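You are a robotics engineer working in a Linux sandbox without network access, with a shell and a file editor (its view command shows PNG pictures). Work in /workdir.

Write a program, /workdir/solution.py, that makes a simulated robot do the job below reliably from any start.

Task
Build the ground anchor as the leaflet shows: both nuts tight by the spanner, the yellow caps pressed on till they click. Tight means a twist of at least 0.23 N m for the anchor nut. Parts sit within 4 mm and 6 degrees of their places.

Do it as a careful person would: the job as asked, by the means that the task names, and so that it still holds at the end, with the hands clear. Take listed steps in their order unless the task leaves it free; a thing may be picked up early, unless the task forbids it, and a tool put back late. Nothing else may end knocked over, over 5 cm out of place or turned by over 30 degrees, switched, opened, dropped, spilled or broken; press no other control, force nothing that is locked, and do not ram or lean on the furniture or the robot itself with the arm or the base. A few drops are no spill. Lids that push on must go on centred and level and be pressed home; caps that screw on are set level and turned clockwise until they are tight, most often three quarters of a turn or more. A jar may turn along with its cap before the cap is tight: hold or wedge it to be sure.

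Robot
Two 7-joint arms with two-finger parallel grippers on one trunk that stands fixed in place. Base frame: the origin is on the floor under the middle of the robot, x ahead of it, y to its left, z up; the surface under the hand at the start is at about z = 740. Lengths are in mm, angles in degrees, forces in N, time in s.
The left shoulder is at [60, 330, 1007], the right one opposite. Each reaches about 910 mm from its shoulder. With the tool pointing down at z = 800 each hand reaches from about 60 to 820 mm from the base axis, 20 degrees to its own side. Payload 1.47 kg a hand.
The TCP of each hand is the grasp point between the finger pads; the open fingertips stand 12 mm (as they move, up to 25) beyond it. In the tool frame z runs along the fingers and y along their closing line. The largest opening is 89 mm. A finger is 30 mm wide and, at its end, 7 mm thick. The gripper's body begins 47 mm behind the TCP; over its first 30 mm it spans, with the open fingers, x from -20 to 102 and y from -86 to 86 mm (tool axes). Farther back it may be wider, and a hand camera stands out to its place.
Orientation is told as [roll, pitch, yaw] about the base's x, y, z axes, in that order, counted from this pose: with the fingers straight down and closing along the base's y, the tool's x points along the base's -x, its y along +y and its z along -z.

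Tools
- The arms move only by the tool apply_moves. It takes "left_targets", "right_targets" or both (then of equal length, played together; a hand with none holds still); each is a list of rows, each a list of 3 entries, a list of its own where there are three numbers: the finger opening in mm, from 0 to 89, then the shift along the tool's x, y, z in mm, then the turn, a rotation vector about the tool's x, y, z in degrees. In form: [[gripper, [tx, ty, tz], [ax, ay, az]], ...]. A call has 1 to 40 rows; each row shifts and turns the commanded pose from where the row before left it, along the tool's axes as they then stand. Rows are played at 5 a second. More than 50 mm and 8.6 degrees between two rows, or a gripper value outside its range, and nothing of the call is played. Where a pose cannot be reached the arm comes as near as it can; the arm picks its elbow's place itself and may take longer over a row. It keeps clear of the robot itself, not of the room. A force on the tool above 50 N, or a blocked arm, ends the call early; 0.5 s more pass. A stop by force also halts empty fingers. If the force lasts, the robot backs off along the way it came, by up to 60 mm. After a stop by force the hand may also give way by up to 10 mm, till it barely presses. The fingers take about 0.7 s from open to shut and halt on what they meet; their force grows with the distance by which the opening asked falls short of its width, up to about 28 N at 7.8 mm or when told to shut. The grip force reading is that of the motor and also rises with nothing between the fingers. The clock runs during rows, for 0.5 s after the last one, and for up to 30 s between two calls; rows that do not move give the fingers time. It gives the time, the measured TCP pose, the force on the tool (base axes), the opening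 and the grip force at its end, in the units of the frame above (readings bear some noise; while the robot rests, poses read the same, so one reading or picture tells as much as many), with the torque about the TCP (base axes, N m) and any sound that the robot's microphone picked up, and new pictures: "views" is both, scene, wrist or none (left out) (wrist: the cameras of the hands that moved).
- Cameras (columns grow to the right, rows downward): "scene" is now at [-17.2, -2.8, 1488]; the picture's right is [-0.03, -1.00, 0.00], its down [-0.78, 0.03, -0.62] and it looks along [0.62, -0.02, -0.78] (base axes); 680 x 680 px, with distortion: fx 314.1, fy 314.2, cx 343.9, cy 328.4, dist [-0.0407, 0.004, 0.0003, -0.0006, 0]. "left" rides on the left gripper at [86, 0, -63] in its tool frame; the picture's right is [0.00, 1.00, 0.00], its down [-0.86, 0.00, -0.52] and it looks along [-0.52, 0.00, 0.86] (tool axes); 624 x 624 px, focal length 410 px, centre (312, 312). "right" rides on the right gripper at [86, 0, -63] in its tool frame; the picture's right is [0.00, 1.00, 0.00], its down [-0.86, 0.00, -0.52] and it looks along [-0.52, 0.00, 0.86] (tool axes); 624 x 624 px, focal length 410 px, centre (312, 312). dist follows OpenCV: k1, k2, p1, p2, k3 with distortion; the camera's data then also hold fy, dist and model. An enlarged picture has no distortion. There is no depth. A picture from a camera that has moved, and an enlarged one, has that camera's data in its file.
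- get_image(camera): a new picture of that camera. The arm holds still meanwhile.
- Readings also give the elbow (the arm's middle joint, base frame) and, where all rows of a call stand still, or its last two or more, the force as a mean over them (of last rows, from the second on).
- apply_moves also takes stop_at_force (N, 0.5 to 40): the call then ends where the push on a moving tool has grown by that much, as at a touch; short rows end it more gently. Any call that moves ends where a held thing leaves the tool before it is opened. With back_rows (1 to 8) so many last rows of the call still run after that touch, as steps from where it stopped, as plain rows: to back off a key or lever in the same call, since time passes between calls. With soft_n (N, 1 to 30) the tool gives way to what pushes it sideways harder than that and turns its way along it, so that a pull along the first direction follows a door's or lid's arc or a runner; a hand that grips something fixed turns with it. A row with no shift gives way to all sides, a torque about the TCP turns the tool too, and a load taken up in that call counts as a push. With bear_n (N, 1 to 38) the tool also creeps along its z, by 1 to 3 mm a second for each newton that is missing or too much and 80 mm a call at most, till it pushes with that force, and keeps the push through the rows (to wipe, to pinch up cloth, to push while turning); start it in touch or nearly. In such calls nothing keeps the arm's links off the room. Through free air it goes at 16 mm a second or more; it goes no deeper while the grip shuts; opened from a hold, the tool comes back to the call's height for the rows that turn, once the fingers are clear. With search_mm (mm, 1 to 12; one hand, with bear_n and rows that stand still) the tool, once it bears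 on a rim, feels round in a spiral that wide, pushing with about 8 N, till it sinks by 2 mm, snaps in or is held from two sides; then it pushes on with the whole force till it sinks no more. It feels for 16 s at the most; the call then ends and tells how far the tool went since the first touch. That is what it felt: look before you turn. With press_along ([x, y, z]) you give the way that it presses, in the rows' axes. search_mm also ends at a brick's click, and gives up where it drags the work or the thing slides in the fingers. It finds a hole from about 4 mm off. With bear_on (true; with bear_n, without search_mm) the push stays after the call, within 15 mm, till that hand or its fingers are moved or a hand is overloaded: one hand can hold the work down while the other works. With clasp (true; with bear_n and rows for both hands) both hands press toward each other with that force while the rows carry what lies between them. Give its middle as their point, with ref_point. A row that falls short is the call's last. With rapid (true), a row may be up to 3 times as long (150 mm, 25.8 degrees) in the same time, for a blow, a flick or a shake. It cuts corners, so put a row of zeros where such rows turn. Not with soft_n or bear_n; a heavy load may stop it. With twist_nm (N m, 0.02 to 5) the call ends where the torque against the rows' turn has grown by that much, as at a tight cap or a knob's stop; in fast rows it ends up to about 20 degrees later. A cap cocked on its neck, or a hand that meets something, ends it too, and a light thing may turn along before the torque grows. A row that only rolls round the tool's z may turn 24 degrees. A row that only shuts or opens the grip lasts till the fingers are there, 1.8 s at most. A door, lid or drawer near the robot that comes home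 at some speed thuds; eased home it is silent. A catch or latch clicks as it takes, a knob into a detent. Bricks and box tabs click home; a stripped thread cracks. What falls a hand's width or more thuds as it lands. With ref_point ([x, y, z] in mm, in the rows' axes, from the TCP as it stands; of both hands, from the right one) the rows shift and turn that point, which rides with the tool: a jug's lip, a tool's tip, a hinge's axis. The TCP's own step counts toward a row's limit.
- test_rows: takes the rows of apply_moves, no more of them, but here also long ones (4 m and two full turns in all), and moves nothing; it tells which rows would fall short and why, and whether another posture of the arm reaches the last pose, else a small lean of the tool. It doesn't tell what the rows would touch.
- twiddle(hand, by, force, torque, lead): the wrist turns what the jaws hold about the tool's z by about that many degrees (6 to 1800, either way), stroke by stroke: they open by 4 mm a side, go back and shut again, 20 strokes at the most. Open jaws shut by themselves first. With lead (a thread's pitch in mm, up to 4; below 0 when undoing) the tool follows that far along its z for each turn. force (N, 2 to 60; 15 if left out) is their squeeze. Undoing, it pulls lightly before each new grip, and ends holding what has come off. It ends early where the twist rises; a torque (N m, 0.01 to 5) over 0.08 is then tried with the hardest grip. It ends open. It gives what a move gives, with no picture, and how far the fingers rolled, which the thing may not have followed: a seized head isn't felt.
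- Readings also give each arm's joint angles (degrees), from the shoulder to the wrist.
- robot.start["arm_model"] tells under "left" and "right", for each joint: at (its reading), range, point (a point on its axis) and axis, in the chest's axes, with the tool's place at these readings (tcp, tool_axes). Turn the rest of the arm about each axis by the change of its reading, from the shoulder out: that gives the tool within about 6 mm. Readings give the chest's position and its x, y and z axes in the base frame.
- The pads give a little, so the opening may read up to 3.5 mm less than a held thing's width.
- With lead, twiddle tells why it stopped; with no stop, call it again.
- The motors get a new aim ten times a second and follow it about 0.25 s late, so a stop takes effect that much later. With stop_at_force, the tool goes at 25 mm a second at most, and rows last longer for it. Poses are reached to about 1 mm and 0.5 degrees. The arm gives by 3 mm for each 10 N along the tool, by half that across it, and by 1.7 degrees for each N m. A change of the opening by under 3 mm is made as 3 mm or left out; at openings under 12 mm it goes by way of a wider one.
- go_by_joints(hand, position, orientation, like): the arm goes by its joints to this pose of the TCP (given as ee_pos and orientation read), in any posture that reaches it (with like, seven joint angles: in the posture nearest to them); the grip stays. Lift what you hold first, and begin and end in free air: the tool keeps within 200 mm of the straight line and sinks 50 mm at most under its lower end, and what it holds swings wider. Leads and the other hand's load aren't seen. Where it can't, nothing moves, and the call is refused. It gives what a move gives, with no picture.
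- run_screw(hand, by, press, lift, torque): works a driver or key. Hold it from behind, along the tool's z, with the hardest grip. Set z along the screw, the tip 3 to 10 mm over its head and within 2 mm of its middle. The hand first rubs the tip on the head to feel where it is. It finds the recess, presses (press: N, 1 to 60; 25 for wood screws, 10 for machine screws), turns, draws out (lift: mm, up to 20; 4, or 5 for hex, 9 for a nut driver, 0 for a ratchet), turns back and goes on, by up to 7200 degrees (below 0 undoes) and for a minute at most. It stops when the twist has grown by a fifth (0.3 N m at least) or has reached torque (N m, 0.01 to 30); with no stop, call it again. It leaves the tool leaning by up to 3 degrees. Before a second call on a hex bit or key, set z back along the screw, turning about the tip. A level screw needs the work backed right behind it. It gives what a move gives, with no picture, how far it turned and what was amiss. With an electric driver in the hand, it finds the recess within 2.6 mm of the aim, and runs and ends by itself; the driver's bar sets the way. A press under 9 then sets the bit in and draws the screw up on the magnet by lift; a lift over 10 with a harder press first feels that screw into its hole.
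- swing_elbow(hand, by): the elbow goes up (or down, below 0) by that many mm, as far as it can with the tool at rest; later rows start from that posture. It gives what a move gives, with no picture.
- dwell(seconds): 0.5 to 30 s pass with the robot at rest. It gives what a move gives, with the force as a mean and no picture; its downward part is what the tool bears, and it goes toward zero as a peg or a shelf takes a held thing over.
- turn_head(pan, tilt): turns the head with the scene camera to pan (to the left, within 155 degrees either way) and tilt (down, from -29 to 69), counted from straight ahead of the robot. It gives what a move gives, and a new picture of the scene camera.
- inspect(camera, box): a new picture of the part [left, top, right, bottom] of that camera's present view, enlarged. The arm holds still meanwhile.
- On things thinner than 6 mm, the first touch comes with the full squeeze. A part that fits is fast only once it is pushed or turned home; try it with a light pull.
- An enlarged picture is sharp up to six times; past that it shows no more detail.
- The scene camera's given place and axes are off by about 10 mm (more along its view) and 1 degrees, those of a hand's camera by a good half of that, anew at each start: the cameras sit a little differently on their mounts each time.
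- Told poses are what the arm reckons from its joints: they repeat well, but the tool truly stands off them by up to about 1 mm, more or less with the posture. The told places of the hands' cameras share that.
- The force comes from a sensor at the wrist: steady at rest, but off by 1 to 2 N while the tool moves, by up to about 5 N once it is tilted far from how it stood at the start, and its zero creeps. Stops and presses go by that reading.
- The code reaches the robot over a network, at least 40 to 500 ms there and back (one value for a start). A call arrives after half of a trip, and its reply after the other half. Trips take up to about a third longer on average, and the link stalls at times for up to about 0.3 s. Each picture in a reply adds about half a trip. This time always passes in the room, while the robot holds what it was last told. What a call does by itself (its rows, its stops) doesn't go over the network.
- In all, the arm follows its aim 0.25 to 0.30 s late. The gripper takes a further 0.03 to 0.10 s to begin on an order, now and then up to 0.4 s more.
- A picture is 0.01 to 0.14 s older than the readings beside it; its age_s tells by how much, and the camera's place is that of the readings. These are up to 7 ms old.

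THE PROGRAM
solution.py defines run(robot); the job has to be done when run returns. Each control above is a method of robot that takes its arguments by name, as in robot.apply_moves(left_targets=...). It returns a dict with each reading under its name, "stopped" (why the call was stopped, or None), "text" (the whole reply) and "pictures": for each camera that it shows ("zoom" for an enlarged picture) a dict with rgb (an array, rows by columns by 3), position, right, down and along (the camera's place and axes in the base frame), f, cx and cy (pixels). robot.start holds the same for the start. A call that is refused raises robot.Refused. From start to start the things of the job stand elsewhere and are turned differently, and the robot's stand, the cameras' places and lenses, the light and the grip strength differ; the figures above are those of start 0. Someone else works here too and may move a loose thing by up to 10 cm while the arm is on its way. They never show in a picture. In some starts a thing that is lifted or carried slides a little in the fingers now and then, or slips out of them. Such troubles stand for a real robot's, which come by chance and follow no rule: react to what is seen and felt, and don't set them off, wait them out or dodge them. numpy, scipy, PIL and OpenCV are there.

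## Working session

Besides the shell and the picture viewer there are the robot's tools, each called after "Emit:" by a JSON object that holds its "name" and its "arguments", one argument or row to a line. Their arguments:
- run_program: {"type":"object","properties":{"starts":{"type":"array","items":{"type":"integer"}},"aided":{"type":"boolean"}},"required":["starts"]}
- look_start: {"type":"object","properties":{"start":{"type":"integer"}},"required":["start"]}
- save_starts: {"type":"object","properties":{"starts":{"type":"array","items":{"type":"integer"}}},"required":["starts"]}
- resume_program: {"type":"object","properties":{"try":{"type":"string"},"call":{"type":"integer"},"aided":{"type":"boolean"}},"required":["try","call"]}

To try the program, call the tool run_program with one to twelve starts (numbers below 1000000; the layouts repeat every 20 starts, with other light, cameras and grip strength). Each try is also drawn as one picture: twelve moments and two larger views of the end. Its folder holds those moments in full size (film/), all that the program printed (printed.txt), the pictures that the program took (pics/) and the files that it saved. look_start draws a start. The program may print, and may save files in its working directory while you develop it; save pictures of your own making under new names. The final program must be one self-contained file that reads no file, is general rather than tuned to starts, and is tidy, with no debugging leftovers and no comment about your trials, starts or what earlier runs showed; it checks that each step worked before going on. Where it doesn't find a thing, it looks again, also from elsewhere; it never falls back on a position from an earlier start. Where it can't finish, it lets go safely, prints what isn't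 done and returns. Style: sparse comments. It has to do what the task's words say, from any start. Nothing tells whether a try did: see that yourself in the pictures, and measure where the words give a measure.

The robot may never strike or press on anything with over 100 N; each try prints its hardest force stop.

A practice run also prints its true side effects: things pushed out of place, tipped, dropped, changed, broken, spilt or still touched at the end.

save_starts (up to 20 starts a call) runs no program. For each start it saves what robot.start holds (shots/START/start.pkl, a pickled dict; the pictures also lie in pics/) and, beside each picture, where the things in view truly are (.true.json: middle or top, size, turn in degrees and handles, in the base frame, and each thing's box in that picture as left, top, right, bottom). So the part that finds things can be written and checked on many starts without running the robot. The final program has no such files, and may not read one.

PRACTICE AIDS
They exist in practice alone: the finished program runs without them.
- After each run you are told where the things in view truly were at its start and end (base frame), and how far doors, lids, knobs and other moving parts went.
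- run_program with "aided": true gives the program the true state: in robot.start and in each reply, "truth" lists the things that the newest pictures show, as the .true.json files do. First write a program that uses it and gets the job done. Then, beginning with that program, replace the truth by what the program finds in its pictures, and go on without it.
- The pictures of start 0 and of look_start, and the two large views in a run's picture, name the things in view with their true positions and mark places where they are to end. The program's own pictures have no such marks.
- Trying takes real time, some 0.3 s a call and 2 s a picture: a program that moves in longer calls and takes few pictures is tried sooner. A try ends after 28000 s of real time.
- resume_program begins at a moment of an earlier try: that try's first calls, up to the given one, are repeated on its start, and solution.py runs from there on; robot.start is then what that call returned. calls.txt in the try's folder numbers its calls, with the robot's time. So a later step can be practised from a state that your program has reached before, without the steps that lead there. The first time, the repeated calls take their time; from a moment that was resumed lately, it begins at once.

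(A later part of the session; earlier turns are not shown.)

Emit:
{"name": "run_program", "arguments": {
  "starts": [40,41,43,44,46,47,49,51,53,54,57,58]
}}

```text
start 40: the program ran to its end; ended at 2519 s after 950 calls; force stops 0; side effects: pressed on wallx- with the arm or base; picture: runs/031_start40/film.png
truly, at the start (base frame, mm): anchor ring middle [471.0, 238.0, 763.0], turned 157.0 degrees; ring clamp middle [335.0, 220.0, 758.0], turned -158.0 degrees; thick washer middle [480.0, -95.0, 760.0], turned -90.0 degrees; thick washer middle [480.0, -165.0, 760.0], turned -90.0 degrees; anchor nut middle [410.0, -95.0, 761.0], turned -90.0 degrees; nut cap middle [327.0, -89.0, 759.0], turned -117.0 degrees; anchor nut middle [410.0, -165.0, 761.0], turned -90.0 degrees; nut cap middle [348.0, -148.0, 759.0], turned -13.0 degrees; anchor slab middle [413.0, 70.0, 789.0], turned -90.0 degrees; ground anchor board middle [390.0, 70.0, 752.0], turned -90.0 degrees; fitting spanner middle [280.0, 39.0, 764.0], turned -90.0 degrees; anchor leaflet middle [677.0, 175.0, 873.0], turned -85.0 degrees
truly, at the end (base frame, mm): anchor ring middle [395.0, 72.0, 799.0], turned -90.0 degrees; ring clamp middle [436.0, 72.0, 805.0], turned -90.0 degrees; thick washer middle [446.0, 93.0, 813.0], turned -158.0 degrees; thick washer middle [446.0, 49.0, 813.0], turned 68.0 degrees; anchor nut middle [446.0, 49.0, 819.0], turned -163.0 degrees; nut cap middle [446.0, 93.0, 824.0], turned -20.0 degrees; anchor nut middle [446.0, 93.0, 819.0], turned 73.0 degrees; nut cap middle [446.0, 49.0, 824.0], turned 150.0 degrees
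the right washer put on: no washer could be picked up
the left cap pressed on: a move was cut short
the left cap pressed on: a move was cut short
the left cap pressed on: a move was cut short
the right cap pressed on: the cap slipped out of the fingers
END left 0 t 2519.0 real 2488 cpu 281

start 41: the program ran to its end; ended at 1596 s after 586 calls; force stops 0; side effects: none; picture: runs/031_start41/film.png
truly, at the start (base frame, mm): anchor ring middle [507.0, 201.0, 761.0], turned 170.0 degrees; ring clamp middle [376.0, 186.0, 758.0], turned 55.0 degrees; thick washer middle [530.0, -145.0, 760.0], turned -90.0 degrees; thick washer middle [530.0, -215.0, 760.0], turned -90.0 degrees; anchor nut middle [460.0, -145.0, 761.0], turned -90.0 degrees; nut cap middle [415.0, -142.0, 759.0], turned 130.0 degrees; anchor nut middle [460.0, -215.0, 761.0], turned -90.0 degrees; nut cap middle [389.0, -194.0, 759.0], turned -78.0 degrees; anchor slab middle [462.0, 20.0, 789.0], turned -90.0 degrees; ground anchor board middle [440.0, 20.0, 752.0], turned -90.0 degrees; fitting spanner middle [330.0, -11.0, 764.0], turned -90.0 degrees; anchor leaflet middle [746.0, 18.0, 873.0], turned -83.0 degrees
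truly, at the end (base frame, mm): anchor ring middle [445.0, 21.0, 799.0], turned -90.0 degrees; ring clamp middle [486.0, 20.0, 805.0], turned -90.0 degrees; thick washer middle [495.0, 43.0, 813.0], turned -165.0 degrees; thick washer middle [496.0, -1.0, 813.0], turned -167.0 degrees; anchor nut middle [496.0, -1.0, 819.0], turned 14.0 degrees; nut cap middle [496.0, 43.0, 824.0], turned 162.0 degrees; anchor nut middle [496.0, 43.0, 819.0], turned -165.0 degrees; nut cap middle [496.0, -1.0, 824.0], turned -26.0 degrees
END left 0 t 1596.1 real 1698 cpu 126

start 43: the program ran to its end; ended at 2245 s after 820 calls; force stops 0; side effects: none; picture: runs/031_start43/film.png
truly, at the start (base frame, mm): anchor ring middle [462.0, 196.0, 763.0], turned 131.0 degrees; ring clamp middle [325.0, 150.0, 758.0], turned -16.0 degrees; thick washer middle [480.0, -195.0, 760.0], turned -90.0 degrees; thick washer middle [480.0, -265.0, 760.0], turned -90.0 degrees; anchor nut middle [410.0, -195.0, 761.0], turned -90.0 degrees; nut cap middle [369.0, -199.0, 759.0], turned -105.0 degrees; anchor nut middle [410.0, -265.0, 761.0], turned -90.0 degrees; nut cap middle [340.0, -265.0, 759.0], turned -90.0 degrees; anchor leaflet middle [705.0, 62.0, 873.0], turned -82.0 degrees; anchor slab middle [413.0, -30.0, 789.0], turned -90.0 degrees; fitting spanner middle [280.0, -61.0, 764.0], turned -90.0 degrees; ground anchor board middle [390.0, -30.0, 752.0], turned -90.0 degrees
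truly, at the end (base frame, mm): anchor ring middle [394.0, -30.0, 799.0], turned -90.0 degrees; ring clamp middle [436.0, -30.0, 805.0], turned -90.0 degrees; thick washer middle [445.0, -52.0, 813.0], turned 98.0 degrees; thick washer middle [445.0, -7.0, 813.0], turned -160.0 degrees; anchor nut middle [445.0, -51.0, 819.0], turned -106.0 degrees; nut cap middle [445.0, -7.0, 824.0], turned -53.0 degrees; anchor nut middle [445.0, -7.0, 819.0], turned 18.0 degrees; nut cap middle [445.0, -51.0, 824.0], turned -168.0 degrees
the clamp put on: the clamp slipped out of the fingers
the clamp put on: the clamp is not seen in the fingers
the left nut run down: the nut slipped out of the fingers
END left 0 t 2245.1 real 2201 cpu 228

start 44: the program ran to its end; ended at 1393 s after 538 calls; force stops 0; side effects: none; picture: runs/031_start44/film.png
truly, at the start (base frame, mm): anchor ring middle [464.0, 280.0, 765.0], turned -90.0 degrees; ring clamp middle [366.0, 264.0, 758.0], turned 131.0 degrees; thick washer middle [480.0, -95.0, 760.0], turned -90.0 degrees; thick washer middle [480.0, -165.0, 760.0], turned -90.0 degrees; anchor nut middle [410.0, -95.0, 761.0], turned -90.0 degrees; nut cap middle [355.0, -65.0, 759.0], turned -151.0 degrees; anchor nut middle [410.0, -165.0, 761.0], turned -90.0 degrees; nut cap middle [366.0, -166.0, 759.0], turned 46.0 degrees; anchor slab middle [412.0, 70.0, 789.0], turned -90.0 degrees; anchor leaflet middle [696.0, 137.0, 873.0], turned -100.0 degrees; ground anchor board middle [390.0, 70.0, 752.0], turned -90.0 degrees; fitting spanner middle [280.0, 39.0, 764.0], turned -90.0 degrees
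truly, at the end (base frame, mm): anchor ring middle [394.0, 70.0, 799.0], turned -91.0 degrees; ring clamp middle [436.0, 71.0, 805.0], turned -90.0 degrees; thick washer middle [446.0, 93.0, 813.0], turned -160.0 degrees; thick washer middle [445.0, 49.0, 813.0], turned 180.0 degrees; anchor nut middle [446.0, 49.0, 819.0], turned 134.0 degrees; nut cap middle [446.0, 93.0, 824.0], turned 117.0 degrees; anchor nut middle [446.0, 93.0, 819.0], turned -40.0 degrees; nut cap middle [446.0, 49.0, 824.0], turned 8.0 degrees
END left 0 t 1392.7 real 1532 cpu 105

start 46: the program ran to its end; ended at 1607 s after 568 calls; force stops 0; side effects: none; picture: runs/031_start46/film.png
truly, at the start (base frame, mm): anchor ring middle [488.0, 260.0, 761.0], turned 94.0 degrees; ring clamp middle [357.0, 203.0, 758.0], turned 144.0 degrees; thick washer middle [480.0, -145.0, 760.0], turned -90.0 degrees; thick washer middle [480.0, -215.0, 760.0], turned -90.0 degrees; anchor nut middle [410.0, -145.0, 761.0], turned -90.0 degrees; nut cap middle [340.0, -145.0, 759.0], turned -90.0 degrees; anchor nut middle [410.0, -215.0, 761.0], turned -90.0 degrees; nut cap middle [328.0, -193.0, 759.0], turned 12.0 degrees; anchor slab middle [412.0, 20.0, 789.0], turned -90.0 degrees; ground anchor board middle [390.0, 20.0, 752.0], turned -90.0 degrees; fitting spanner middle [280.0, -11.0, 764.0], turned -90.0 degrees; anchor leaflet middle [673.0, 89.0, 873.0], turned -91.0 degrees
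truly, at the end (base frame, mm): anchor ring middle [394.0, 20.0, 799.0], turned -90.0 degrees; ring clamp middle [436.0, 21.0, 805.0], turned -90.0 degrees; thick washer middle [446.0, 43.0, 813.0], turned -163.0 degrees; thick washer middle [445.0, -1.0, 813.0], turned -167.0 degrees; anchor nut middle [446.0, -1.0, 819.0], turned -168.0 degrees; nut cap middle [446.0, 43.0, 824.0], turned 103.0 degrees; anchor nut middle [446.0, 43.0, 819.0], turned -43.0 degrees; nut cap middle [446.0, -1.0, 824.0], turned 69.0 degrees
the clamp put on: the clamp slipped out of the fingers
the left nut tightened: the spanner slipped out of the fingers
END left 0 t 1606.6 real 1732 cpu 113

start 47: the program ran to its end; ended at 1362 s after 520 calls; force stops 0; side effects: none; picture: runs/031_start47/film.png
truly, at the start (base frame, mm): anchor ring middle [475.0, 178.0, 761.0], turned -175.0 degrees; ring clamp middle [364.0, 256.0, 758.0], turned -84.0 degrees; thick washer middle [480.0, -145.0, 760.0], turned -90.0 degrees; thick washer middle [480.0, -215.0, 760.0], turned -90.0 degrees; anchor nut middle [410.0, -145.0, 761.0], turned -90.0 degrees; nut cap middle [351.0, -163.0, 759.0], turned -55.0 degrees; anchor nut middle [410.0, -215.0, 761.0], turned -90.0 degrees; nut cap middle [340.0, -215.0, 759.0], turned -90.0 degrees; anchor slab middle [412.0, 20.0, 789.0], turned -90.0 degrees; ground anchor board middle [390.0, 20.0, 752.0], turned -90.0 degrees; fitting spanner middle [280.0, -11.0, 764.0], turned -90.0 degrees; anchor leaflet middle [714.0, 42.0, 873.0], turned -88.0 degrees
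truly, at the end (base frame, mm): anchor ring middle [394.0, 20.0, 799.0], turned -91.0 degrees; ring clamp middle [436.0, 21.0, 805.0], turned -90.0 degrees; thick washer middle [446.0, 42.0, 813.0], turned -166.0 degrees; thick washer middle [445.0, -1.0, 813.0], turned -167.0 degrees; anchor nut middle [446.0, -1.0, 819.0], turned 12.0 degrees; nut cap middle [446.0, 43.0, 824.0], turned -14.0 degrees; anchor nut middle [446.0, 43.0, 819.0], turned -43.0 degrees; nut cap middle [446.0, -1.0, 824.0], turned 70.0 degrees
END left 0 t 1361.7 real 1532 cpu 96

start 49: the program ran to its end; ended at 1720 s after 638 calls; force stops 0; side effects: none; picture: runs/031_start49/film.png
truly, at the start (base frame, mm): anchor ring middle [488.0, 208.0, 763.0], turned -114.0 degrees; ring clamp middle [320.0, 207.0, 758.0], turned -174.0 degrees; thick washer middle [480.0, -145.0, 760.0], turned -90.0 degrees; thick washer middle [480.0, -215.0, 760.0], turned -90.0 degrees; anchor nut middle [410.0, -145.0, 761.0], turned -90.0 degrees; nut cap middle [354.0, -132.0, 759.0], turned -143.0 degrees; anchor nut middle [410.0, -215.0, 761.0], turned -90.0 degrees; nut cap middle [356.0, -203.0, 759.0], turned -155.0 degrees; anchor slab middle [413.0, 20.0, 789.0], turned -90.0 degrees; ground anchor board middle [390.0, 20.0, 752.0], turned -90.0 degrees; fitting spanner middle [280.0, -11.0, 764.0], turned -90.0 degrees; anchor leaflet middle [715.0, -1.0, 873.0], turned -95.0 degrees
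truly, at the end (base frame, mm): anchor ring middle [394.0, 18.0, 799.0], turned -91.0 degrees; ring clamp middle [436.0, 20.0, 805.0], turned -90.0 degrees; thick washer middle [446.0, 42.0, 813.0], turned -167.0 degrees; thick washer middle [445.0, -2.0, 813.0], turned -167.0 degrees; anchor nut middle [445.0, 43.0, 819.0], turned -163.0 degrees; nut cap middle [445.0, -1.0, 824.0], turned -39.0 degrees; anchor nut middle [445.0, -1.0, 819.0], turned -165.0 degrees; nut cap middle [445.0, 43.0, 824.0], turned -83.0 degrees
END left 0 t 1719.6 real 1851 cpu 154

start 51: the program ran to its end; ended at 1423 s after 573 calls; force stops 0; side effects: none; picture: runs/031_start51/film.png
truly, at the start (base frame, mm): anchor ring middle [567.0, 261.0, 761.0], turned 166.0 degrees; ring clamp middle [434.0, 264.0, 758.0], turned 20.0 degrees; thick washer middle [580.0, -95.0, 760.0], turned -90.0 degrees; thick washer middle [580.0, -165.0, 760.0], turned -90.0 degrees; anchor nut middle [510.0, -95.0, 761.0], turned -90.0 degrees; nut cap middle [451.0, -110.0, 759.0], turned -54.0 degrees; anchor nut middle [510.0, -165.0, 761.0], turned -90.0 degrees; nut cap middle [440.0, -165.0, 759.0], turned -90.0 degrees; anchor slab middle [512.0, 70.0, 789.0], turned -90.0 degrees; fitting spanner middle [380.0, 39.0, 764.0], turned -90.0 degrees; ground anchor board middle [490.0, 70.0, 752.0], turned -90.0 degrees
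truly, at the end (base frame, mm): anchor ring middle [495.0, 72.0, 799.0], turned -90.0 degrees; ring clamp middle [536.0, 71.0, 805.0], turned -90.0 degrees; thick washer middle [545.0, 93.0, 813.0], turned -158.0 degrees; thick washer middle [546.0, 49.0, 813.0], turned -166.0 degrees; anchor nut middle [545.0, 49.0, 819.0], turned -108.0 degrees; nut cap middle [545.0, 49.0, 824.0], turned -74.0 degrees; anchor nut middle [545.0, 93.0, 819.0], turned -164.0 degrees; nut cap middle [545.0, 93.0, 824.0], turned -21.0 degrees
END left 0 t 1423.5 real 1614 cpu 119

start 53: the program ran to its end; ended at 1829 s after 651 calls; force stops 0; side effects: none; picture: runs/031_start53/film.png
truly, at the start (base frame, mm): anchor ring middle [445.0, 194.0, 761.0], turned -102.0 degrees; ring clamp middle [355.0, 230.0, 758.0], turned -90.0 degrees; thick washer middle [480.0, -145.0, 760.0], turned -90.0 degrees; thick washer middle [480.0, -215.0, 760.0], turned -90.0 degrees; anchor nut middle [410.0, -145.0, 761.0], turned -90.0 degrees; nut cap middle [364.0, -154.0, 759.0], turned -54.0 degrees; anchor nut middle [410.0, -215.0, 761.0], turned -90.0 degrees; nut cap middle [340.0, -215.0, 759.0], turned -90.0 degrees; anchor slab middle [412.0, 20.0, 789.0], turned -90.0 degrees; ground anchor board middle [390.0, 20.0, 752.0], turned -90.0 degrees; anchor leaflet middle [706.0, 89.0, 873.0], turned -93.0 degrees; fitting spanner middle [280.0, -11.0, 764.0], turned -90.0 degrees
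truly, at the end (base frame, mm): anchor ring middle [394.0, 21.0, 799.0], turned -90.0 degrees; ring clamp middle [436.0, 20.0, 805.0], turned -90.0 degrees; thick washer middle [446.0, 43.0, 813.0], turned -164.0 degrees; thick washer middle [445.0, -2.0, 813.0], turned 112.0 degrees; anchor nut middle [445.0, -1.0, 819.0], turned -164.0 degrees; nut cap middle [445.0, 43.0, 824.0], turned 121.0 degrees; anchor nut middle [445.0, 43.0, 819.0], turned -45.0 degrees; nut cap middle [445.0, -1.0, 824.0], turned -152.0 degrees
END left 0 t 1828.9 real 1996 cpu 166

start 54: the program ran to its end; ended at 1557 s after 589 calls; force stops 2, the hardest at 66 N; side effects: none; picture: runs/031_start54/film.png
truly, at the start (base frame, mm): anchor ring middle [488.0, 255.0, 761.0], turned -173.0 degrees; ring clamp middle [345.0, 254.0, 758.0], turned 76.0 degrees; thick washer middle [480.0, -95.0, 760.0], turned -90.0 degrees; thick washer middle [480.0, -165.0, 760.0], turned -90.0 degrees; anchor nut middle [410.0, -95.0, 761.0], turned -90.0 degrees; nut cap middle [345.0, -62.0, 759.0], turned 118.0 degrees; anchor nut middle [410.0, -165.0, 761.0], turned -90.0 degrees; nut cap middle [364.0, -174.0, 759.0], turned 150.0 degrees; anchor slab middle [412.0, 70.0, 789.0], turned -90.0 degrees; ground anchor board middle [390.0, 70.0, 752.0], turned -90.0 degrees; anchor leaflet middle [698.0, 116.0, 873.0], turned -99.0 degrees; fitting spanner middle [280.0, 39.0, 764.0], turned -90.0 degrees
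truly, at the end (base frame, mm): anchor ring middle [394.0, 71.0, 799.0], turned -90.0 degrees; ring clamp middle [436.0, 71.0, 805.0], turned -90.0 degrees; thick washer middle [445.0, 93.0, 813.0], turned -162.0 degrees; thick washer middle [446.0, 49.0, 813.0], turned -114.0 degrees; anchor nut middle [446.0, 49.0, 819.0], turned -165.0 degrees; nut cap middle [446.0, 93.0, 824.0], turned 76.0 degrees; anchor nut middle [446.0, 93.0, 819.0], turned -46.0 degrees; nut cap middle [446.0, 49.0, 824.0], turned 23.0 degrees
END left 0 t 1556.5 real 1694 cpu 123

start 57: the program ran to its end; ended at 1890 s after 722 calls; force stops 0; side effects: none; picture: runs/031_start57/film.png
truly, at the start (base frame, mm): anchor ring middle [454.0, 212.0, 765.0], turned -80.0 degrees; ring clamp middle [343.0, 193.0, 758.0], turned 104.0 degrees; thick washer middle [480.0, -145.0, 760.0], turned -90.0 degrees; thick washer middle [480.0, -215.0, 760.0], turned -90.0 degrees; anchor nut middle [410.0, -145.0, 761.0], turned -90.0 degrees; nut cap middle [368.0, -148.0, 759.0], turned -11.0 degrees; anchor nut middle [410.0, -215.0, 761.0], turned -90.0 degrees; nut cap middle [340.0, -215.0, 759.0], turned -90.0 degrees; anchor slab middle [412.0, 20.0, 789.0], turned -90.0 degrees; ground anchor board middle [390.0, 20.0, 752.0], turned -90.0 degrees; anchor leaflet middle [682.0, 14.0, 873.0], turned -88.0 degrees; fitting spanner middle [280.0, -11.0, 764.0], turned -90.0 degrees
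truly, at the end (base frame, mm): anchor ring middle [395.0, 21.0, 799.0], turned -90.0 degrees; ring clamp middle [437.0, 21.0, 805.0], turned -90.0 degrees; thick washer middle [446.0, 43.0, 813.0], turned -166.0 degrees; thick washer middle [446.0, -1.0, 813.0], turned 155.0 degrees; anchor nut middle [446.0, -1.0, 819.0], turned -106.0 degrees; nut cap middle [446.0, -1.0, 824.0], turned -54.0 degrees; anchor nut middle [446.0, 43.0, 819.0], turned -44.0 degrees; nut cap middle [446.0, 43.0, 824.0], turned -41.0 degrees
the clamp put on: the clamp slipped out of the fingers
the left nut tightened: the spanner slipped out of the fingers
END left 0 t 1890.4 real 1986 cpu 178

start 58: the program ran to its end; ended at 1298 s after 540 calls; force stops 0; side effects: none; picture: runs/031_start58/film.png
truly, at the start (base frame, mm): anchor ring middle [468.0, 256.0, 764.0], turned 146.0 degrees; ring clamp middle [355.0, 230.0, 758.0], turned -90.0 degrees; thick washer middle [480.0, -145.0, 760.0], turned -90.0 degrees; thick washer middle [480.0, -215.0, 760.0], turned -90.0 degrees; anchor nut middle [410.0, -145.0, 761.0], turned -90.0 degrees; nut cap middle [324.0, -159.0, 759.0], turned -166.0 degrees; anchor nut middle [410.0, -215.0, 761.0], turned -90.0 degrees; nut cap middle [340.0, -215.0, 759.0], turned -90.0 degrees; anchor slab middle [412.0, 20.0, 789.0], turned -90.0 degrees; ground anchor board middle [390.0, 20.0, 752.0], turned -90.0 degrees; fitting spanner middle [280.0, -11.0, 764.0], turned -90.0 degrees; anchor leaflet middle [700.0, 35.0, 873.0], turned -97.0 degrees
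truly, at the end (base frame, mm): anchor ring middle [395.0, 20.0, 799.0], turned -90.0 degrees; ring clamp middle [436.0, 20.0, 805.0], turned -90.0 degrees; thick washer middle [445.0, 42.0, 813.0], turned -160.0 degrees; thick washer middle [445.0, -1.0, 813.0], turned -162.0 degrees; anchor nut middle [445.0, -2.0, 819.0], turned -106.0 degrees; nut cap middle [445.0, 42.0, 824.0], turned -90.0 degrees; nut cap middle [445.0, -2.0, 824.0], turned -20.0 degrees
the right cap pressed on: the cap slipped out of the fingers
END left 0 t 1298.4 real 1444 cpu 100
```

```bash
cd /workdir; grep -E '^(! |the |END|freeing|  HUNT|  MAKE)|out of reach|passed its limit|blocked' runs/031_start40/log.txt | sed -E 's/ T\[[^]]*\]//; s/ ; .*//' | cut -c1-260 | head -90; echo; grep -B7 -A3 "passed its limit" runs/031_start54/log.txt | sed -E 's/ E\[[^]]*\] J\[[^]]*\]//' | cut -c1-230
```

```text
! plan [3, 4, 8, 9, 10]
! dropped washer [ 31. -64.  89.]
the right washer put on: the washer slipped out (forced)
  HUNT v44 [30, -64, -27] 125 0.83 [41, -108, -40] t3
  MAKESHIFT washer [41.50 -108.34 -38.70 | -0.0 0.0 y-175.6] t0 w 26.0 tool [41.28 -115.64 -16.44 | 0.3 -0.0 y-91.6] pitch 0 call 131
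  HUNT v49 [41, -108, -27] 125 0.88 [36, -109, -41] t0
  MAKESHIFT washer [36.00 -108.62 -38.70 | -0.0 0.0 y92.7] t0 w 26.0 tool [35.15 -115.59 -16.24 | -0.2 -0.5 y84.9] pitch 0 call 146
  HUNT v54 [36, -109, -27] 125 0.87 [40, -108, -40] t2
  MAKESHIFT washer [40.49 -108.16 -38.70 | 0.0 -0.0 y6.7] t0 w 26.0 tool [39.79 -118.42 -16.42 | -0.3 0.0 y86.1] pitch 0 call 162
  HUNT v59 [40, -108, -27] 125 0.85 [48, -108, -41] t178
  MAKESHIFT washer [47.62 -107.73 -38.70 | -0.0 0.0 y124.6] t0 w 26.0 tool [47.42 -113.53 -16.33 | -0.4 -0.2 y-91.3] pitch -0 call 177
  HUNT v64 [48, -108, -27] 125 0.87 [47, -108, -41] t0
  MAKESHIFT washer [47.43 -107.98 -38.70 | 0.0 -0.0 y58.3] t0 w 26.0 tool [47.67 -114.66 -16.42 | -0.2 -0.1 y92.4] pitch 0 call 193
  HUNT v69 [47, -108, -27] 125 0.87 [55, -109, -41] t3
  MAKESHIFT washer [54.70 -108.62 -38.70 | 0.0 -0.0 y-90.7] t0 w 26.0 tool [54.52 -114.67 -16.15 | -0.7 0.5 y86.7] pitch 1 call 209
  HUNT v74 [55, -109, -27] 125 0.86 [54, -109, -41] t2
  MAKESHIFT washer [54.29 -108.59 -38.70 | -0.0 -0.0 y-145.5] t0 w 26.0 tool [54.63 -115.82 -16.44 | -0.2 -0.0 y92.8] pitch 0 call 225
  HUNT v79 [54, -109, -27] 125 0.87 [48, -108, -41] t0
  MAKESHIFT washer [48.08 -108.20 -38.70 | 0.0 0.0 y11.5] t0 w 26.0 tool [49.17 -116.73 -16.01 | -1.5 0.1 y-83.4] pitch -2 call 242
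  HUNT v84 [48, -108, -27] 125 0.86 [23, -111, -41] t179
  MAKESHIFT washer [23.17 -111.45 -38.70 | -0.0 0.0 y159.2] t0 w 26.0 tool [23.44 -116.30 -16.04 | -1.4 0.2 y-88.1] pitch -1 call 258
  HUNT v89 [23, -111, -27] 125 0.88 [22, -112, -41] t2
  MAKESHIFT washer [22.42 -111.73 -38.70 | 0.0 -0.0 y-168.1] t0 w 26.0 tool [20.12 -119.61 -15.65 | -3.2 0.9 y73.9] pitch 3 call 273
the right washer put on: no washer could be picked up
  HUNT v98 [22, -112, -27] 125 0.88 [22, -111, -41] t2
  HUNT v103 [22, -111, -27] 125 0.87 [22, -111, -41] t1
  MAKESHIFT washer [21.88 -111.25 -38.70 | -0.0 0.0 y-20.5] t0 w 26.0 tool [23.61 -120.98 -16.49 | 0.0 -0.0 y100.2] pitch -0 call 311
  HUNT v108 [-114, -264, -27] 125 0.84 [-114, -264, -41] t179
! dropped nut [19. -6. 89.]
the left nut run down: the nut slipped out (forced)
  HUNT v123 [19, -6, -27] 125 0.92 [56, -139, -38] t177
  HUNT v134 [0, -205, -27] 125 0.88 [-1, -165, -32] t2
! dropped spanner [-123.  -32.   88.]
the spanner put back: the spanner slipped out (forced)
  HUNT v157 [-125, -30, -27] 125 0.74 [-115, -29, -31] t4
  MAKESHIFT spanner [-98.17 -99.23 -33.45 | 4.3 1.0 y-76.0] t4 w 13.5 tool [-113.03 -30.36 -9.22 | 0.1 0.7 y104.0] pitch 4 call 506
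  HUNT v161 [-130, -32, -27] 125 0.74 [-130, -32, -28] t3
! dropped cap [-16. -66.  88.]
the left cap pressed on: the cap slipped out (forced)
  HUNT v174 [-16, -66, -27] 125 0.82 [-58, -133, -32] t180
  MAKESHIFT cap [-57.78 -132.84 -39.85 | 0.1 -0.4 y-115.9] t180 w 26.0 tool [-66.50 -132.71 -12.47 | -0.4 -25.4 y-0.7] pitch 69 call 568
  #576 t1569.5 r apply p[301.4 -113.8 906.2] o[25.4 54.5 -63.3] F[-1.3 -0.6 -0.1] w25.3/27.7 E[2 -528 1221] J[62 -50 -52 174 44 25 -127] the right forearm leant on something, up to 105 N hardest press of base, trunk or arm so far: 94 N stops so far: 1 stopped 
the left cap pressed on: a move was cut short
  HUNT v184 [-58, -133, -27] 125 0.83 [-63, -218, -34] t1
  MAKESHIFT cap [-58.61 -132.43 -39.93 | 0.9 0.2 y168.0] t179 w 26.0 tool [-57.09 -143.27 -11.79 | 25.4 3.8 y94.6] pitch 69 call 599
  HUNT v189 [-114, -174, -27] 125 0.83 [-63, -218, -34] t2
  MAKESHIFT cap [-114.60 -154.86 -39.49 | 1.8 -0.3 y174.4] t178 w 26.0 tool [-120.54 -146.33 -11.43 | -19.5 -13.7 y-61.7] pitch 69 call 621
  #629 t1726.3 r apply p[296.3 -215.2 912.9] o[-0.4 69.0 -90.8] F[-1.1 -0.3 -0.8] w26.0/27.6 E[-85 -543 1157] J[44 -61 -80 169 9 52 -108] the right forearm leant on something, up to 16 N hardest press of base, trunk or arm so far: 94 N stops so far: 2 stopped 
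the left cap pressed on: a move was cut short
  HUNT v199 [-115, -155, -27] 125 0.81 [-63, -218, -34] t1
  MAKESHIFT cap [-113.69 -154.77 -39.58 | 0.7 -1.5 y-68.4] t178 w 26.0 tool [-101.57 -159.25 -12.22 | 10.2 28.8 y161.3] pitch 62 call 652
  HUNT v204 [-113, -263, -27] 125 0.84 [-62, -218, -34] t0
  MAKESHIFT cap [-114.94 -242.70 -39.64 | 2.4 -1.4 y138.4] t177 w 26.0 tool [-111.69 -233.41 -12.29 | -21.2 7.4 y-111.7] pitch 69 call 673
  #681 t1872.3 r apply p[333.6 -106.4 910.3] o[-4.8 60.3 -94.9] F[-0.9 -0.6 -0.3] w25.3/27.7 E[53 -525 1232] J[74 -45 -64 165 44 29 -112] the right forearm leant on something, up to 28 N hardest press of base, trunk or arm so far: 94 N stops so far: 3 stopped 
the left cap pressed on: a move was cut short
  HUNT v214 [-115, -243, -27] 125 0.82 [-62, -218, -34] t1
  MAKESHIFT cap [-114.43 -242.91 -39.38 | 1.2 -1.7 y-66.3] t178 w 26.0 tool [-106.89 -237.80 -12.60 | -12.7 18.7 y-145.4] pitch 69 call 704
  HUNT v219 [-76, -150, -27] 125 0.82 [-63, -218, -34] t2
  MAKESHIFT cap [-76.12 -142.43 -29.31 | -88.3 -0.1 y-100.1] t88 w 26.0 tool [-78.11 -137.03 -12.25 | -20.7 -4.5 y-81.3] pitch 67 call 726
  HUNT v224 [-114, -263, -27] 125 0.83 [-63, -218, -34] t1
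  HUNT v233 [0, -205, -27] 125 0.83 [-63, -219, -34] t0
! dropped cap [ 34. -40.  82.]
the right cap pressed on: the cap slipped out (forced)
  HUNT v242 [34, -40, -27] 125 0.83 [75, -148, -30] t145
  MAKESHIFT cap [72.74 -151.53 -36.07 | -28.1 20.2 y-53.0] t145 w 26.0 tool [73.84 -153.89 -11.84 | 7.7 1.4 y61.2] pitch 54 call 809
  HUNT v247 [-84, -204, -27] 125 0.79 [-84, -184, -33] t177
  MAKESHIFT cap [-84.57 -183.85 -40.38 | 2.9 0.8 y-124.7] t177 w 26.0 tool [-93.41 -180.60 -11.48 | -9.2 -22.7 y-28.2] pitch 68 call 830
  #839 t2265.9 r apply p[342.0 -210.7 820.4] o[-0.2 68.1 -90.4] F[-1.0 0.0 -0.5] w26.0/28.3 E[87 -527 1228] J[83 -38 -106 158 39 45 -143] the right forearm leant on something, up to 33 N hardest press of base, trunk or arm so far: 94 N stops so far: 4 stopped 
  #840 t2270.6 r apply p[334.2 -209.1 795.4] o[-1.2 67.4 -91.1] F[-1.0 0.1 -0.3] w26.0/27.8 E[107 -531 1222] J[90 -39 -113 158 40 42 -147] the right forearm leant on something, up to 85 N hardest press of base, trunk or arm so far: 94 N stops so far: 5 stopped
  HUNT v252 [-76, -259, -27] 125 0.80 [-77, -243, -33] t177
  MAKESHIFT cap [-76.36 -242.72 -40.07 | 2.9 -1.1 y175.9] t177 w 26.0 tool [-77.55 -231.65 -11.67 | -29.2 -2.7 y-88.2] pitch 62 call 850
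  HUNT v257 [-76, -164, -27] 125 0.78 [-75, -164, -29] t90
  MAKESHIFT cap [-75.55 -156.83 -29.33 | 89.7 3.1 y-154.0] t90 w 26.0 tool [-76.12 -153.10 -12.58 | -18.2 -1.1 y-83.6] pitch 70 call 870
  HUNT v262 [-90, -246, -27] 125 0.83 [-90, -246, -34] t1
the right cap pressed on: the cap slipped out of the fingers
  HUNT v271 [-38, -159, -27] 125 0.82 [-57, -209, -34] t0
END left 0 t 2519.0 real 2488 cpu 281

  #127 t266.2 r apply p[376.5 41.8 953.2] o[-0.1 0.2 -16.3] F[0.0 0.0 -0.2] T[0.0 -0.02 0.0] w88.8/0.0
  #129 t269.9 r apply p[431.4 22.9 1005.7] o[0.0 21.7 -76.3] F[0.1 0.2 0.0] T[-0.02 0.0 0.0] w88.8/0.1
  HUNT v44 [25, -39, -27] 125 0.81 [34, -108, -41] t4 ; 0.64 [17, -37, 30] t100 ; 0.63 [34, -41, 9] t100
  MAKESHIFT washer [34.16 -107.89 -38.70 | -0.0 -0.0 y7.4] t0 w 26.0 tool [34.78 -116.79 -16.43 | 0.3 0.0 y-86.0] pitch 0 call 130
  #131 t280.2 r apply p[374.7 -140.0 1006.2] o[-0.3 22.3 -90.1] F[0.5 0.1 -0.1] T[0.0 0.06 0.02] w88.8/0.1
  #133 t283.7 r apply p[446.0 -47.0 840.8] o[-0.1 0.1 -85.9] F[0.1 0.5 -0.1] T[-0.08 0.01 0.0] w35.1/0.1
  #134 t287.8 r apply p[446.3 -46.3 776.8] o[-0.1 0.2 -86.0] F[0.1 0.3 -0.1] T[-0.03 0.01 0.01] w35.1/0.0
  #135 t289.1 r apply p[445.9 -46.0 778.4] o[-0.3 0.2 -85.9] F[0.0 -0.1 0.3] T[-0.02 -0.03 0.0] w0.0/20.1 stops so far: 1, the hardest at 50 N stopped in row 3 (right hand): the force on the tool passed its limit at 50 N (the read
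  #136 t290.9 r apply p[445.9 -45.8 778.5] o[-0.2 0.2 -85.9] F[-0.1 0.2 0.4] T[-0.02 -0.01 0.0] w36.0/0.0 stops so far: 1, the hardest at 50 N
  #137 t293.2 r apply p[445.7 -46.2 843.1] o[-0.2 0.2 -85.9] F[0.2 0.2 0.0] T[-0.04 0.02 0.0] w36.0/0.1 stops so far: 1, the hardest at 50 N
  #138 t299.2 r apply p[458.8 -96.0 953.2] o[0.0 0.0 97.0] F[0.1 0.4 -0.3] T[-0.06 0.0 0.0] w88.8/0.1 stops so far: 1, the hardest at 50 N
--
  #158 t351.1 r apply p[396.9 -19.3 953.2] o[0.1 0.0 -23.2] F[0.2 0.2 -0.1] T[-0.04 0.03 0.0] w88.8/0.0 stops so far: 1, the hardest at 50 N
  #160 t354.8 r apply p[448.6 -45.9 1005.5] o[-0.2 22.1 -83.2] F[0.3 0.0 0.2] T[-0.02 0.03 0.02] w88.8/0.0 stops so far: 1, the hardest at 50 N
  HUNT v54 [43, -108, -27] 125 0.86 [37, -108, -41] t177 ; 0.63 [19, -63, 10] t92 ; 0.63 [-35, -63, 9] t92
  MAKESHIFT washer [36.75 -108.37 -38.70 | -0.0 -0.0 y31.3] t0 w 26.0 tool [36.63 -113.85 -16.49 | -0.1 -0.0 y88.7] pitch 0 call 161
  #162 t364.1 r apply p[374.5 -139.5 1005.8] o[-0.1 22.1 -90.0] F[0.7 0.2 0.0] T[-0.03 0.1 0.04] w88.8/0.1 stops so far: 1, the hardest at 50 N
  #164 t371.5 r apply p[447.5 -44.0 841.5] o[0.1 0.1 88.9] F[0.4 0.1 0.0] T[-0.02 0.04 0.01] w35.6/0.2 stops so far: 1, the hardest at 50 N
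  #165 t375.5 r apply p[448.0 -43.7 777.0] o[0.1 0.1 89.0] F[0.1 0.3 0.0] T[-0.04 0.01 0.01] w35.6/0.1 stops so far: 1, the hardest at 50 N
  #166 t376.8 r apply p[448.1 -43.4 778.4] o[0.2 0.1 89.0] F[-0.4 -0.8 4.3] T[-0.05 0.03 0.01] w0.0/22.1 stops so far: 2, the hardest at 66 N stopped in row 3 (right hand): the force on the tool passed its limit at 66 N (the readi
  #167 t378.5 r apply p[448.4 -43.4 777.4] o[0.1 0.1 89.0] F[0.0 0.5 0.1] T[-0.07 -0.01 0.0] w36.0/0.1 stops so far: 2, the hardest at 66 N
  #168 t380.7 r apply p[448.3 -43.3 842.5] o[0.1 0.0 89.0] F[0.2 -0.1 0.2] T[0.01 0.03 0.0] w36.0/0.0 stops so far: 2, the hardest at 66 N
  #169 t383.0 r apply p[460.8 -96.3 953.9] o[-0.1 -0.2 96.8] F[0.2 0.2 -0.1] T[-0.04 0.02 0.0] w88.8/0.0 stops so far: 2, the hardest at 66 N
```

View /workdir/runs/031_start40/film.png

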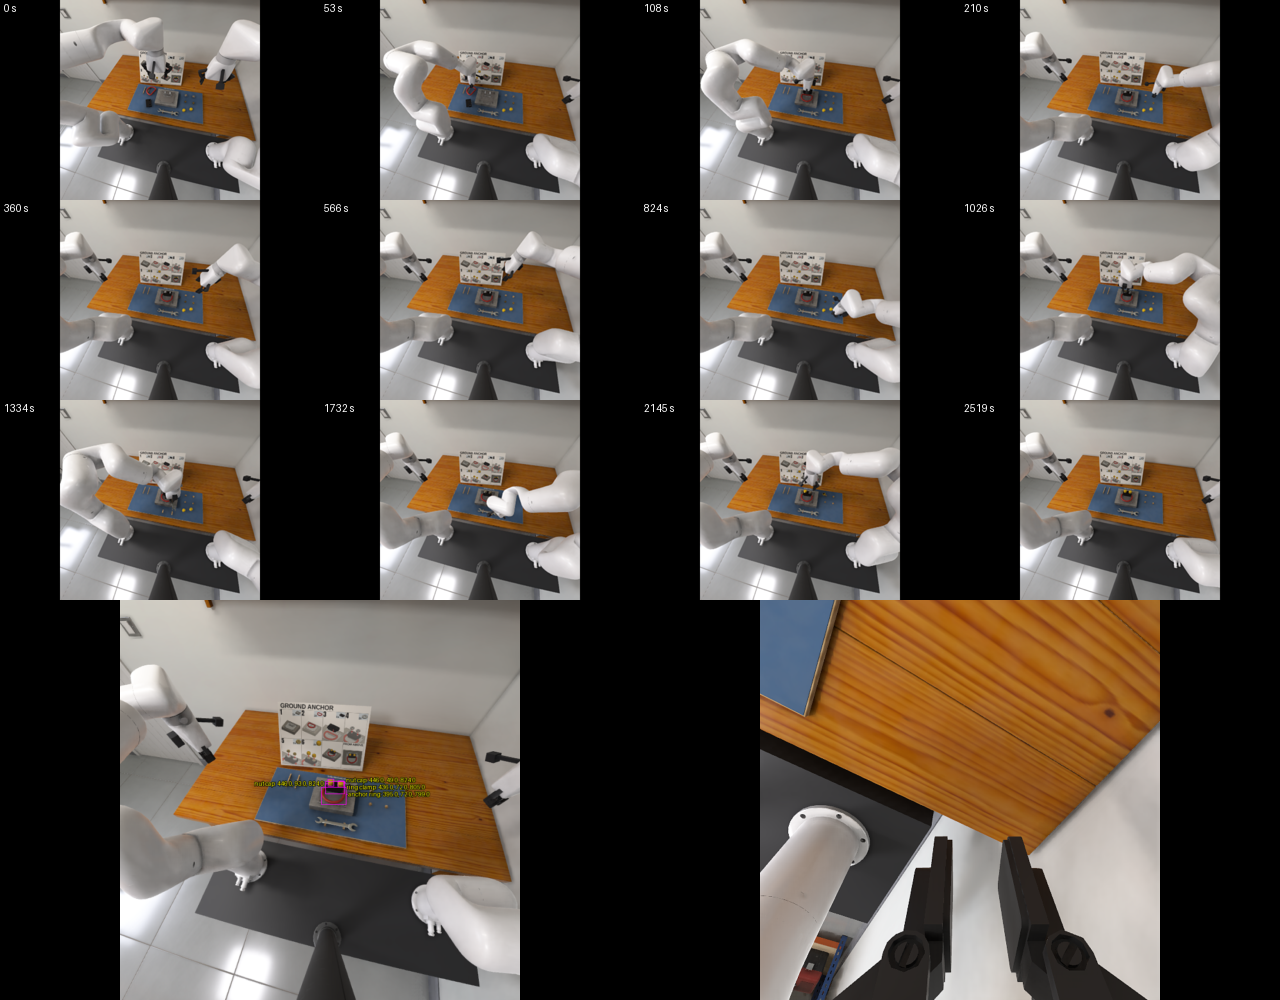

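```bash
cd /workdir; ls; ls dev; wc -l dev/p*.py; cat dev/build.sh dev/mk.sh
```

```text
dev
dev_bak1
dev_bak2
dev_bak3
pics
runs
shots
solution.py
start0
base.py
build.sh
dropper.py
dv.py
ed.py
h1.py
hook.py
hs.py
last.sh
mk.sh
mks.sh
mont.py
off.py
p1_geometry.py
p2_vision.py
p3_arm.py
p4_job.py
p5_steps.py
sup.py
t1.py
t2.py
  165 dev/p1_geometry.py
  468 dev/p2_vision.py
  169 dev/p3_arm.py
  470 dev/p4_job.py
  313 dev/p5_steps.py
 1585 total
#!/bin/bash
# build.sh [extra files...]  -> solution.py
cd /workdir; cat dev/p1_geometry.py dev/p2_vision.py dev/p3_arm.py dev/p4_job.py dev/p5_steps.py "$@" > solution.py; python3 -c "import ast;ast.parse(open('/workdir/solution.py').read())"
#!/bin/bash
# mk.sh [statefile|-] [test.py] -> solution.py with hook, STATE and test
cd /workdir
if [ -n "$1" ] && [ "$1" != "-" ]; then echo "STATE = $(cat $1)" > /tmp/state.py; grep -o "'call': [0-9]*" $1; else echo "" > /tmp/state.py; fi
dev/build.sh dev/hook.py /tmp/state.py $2
```

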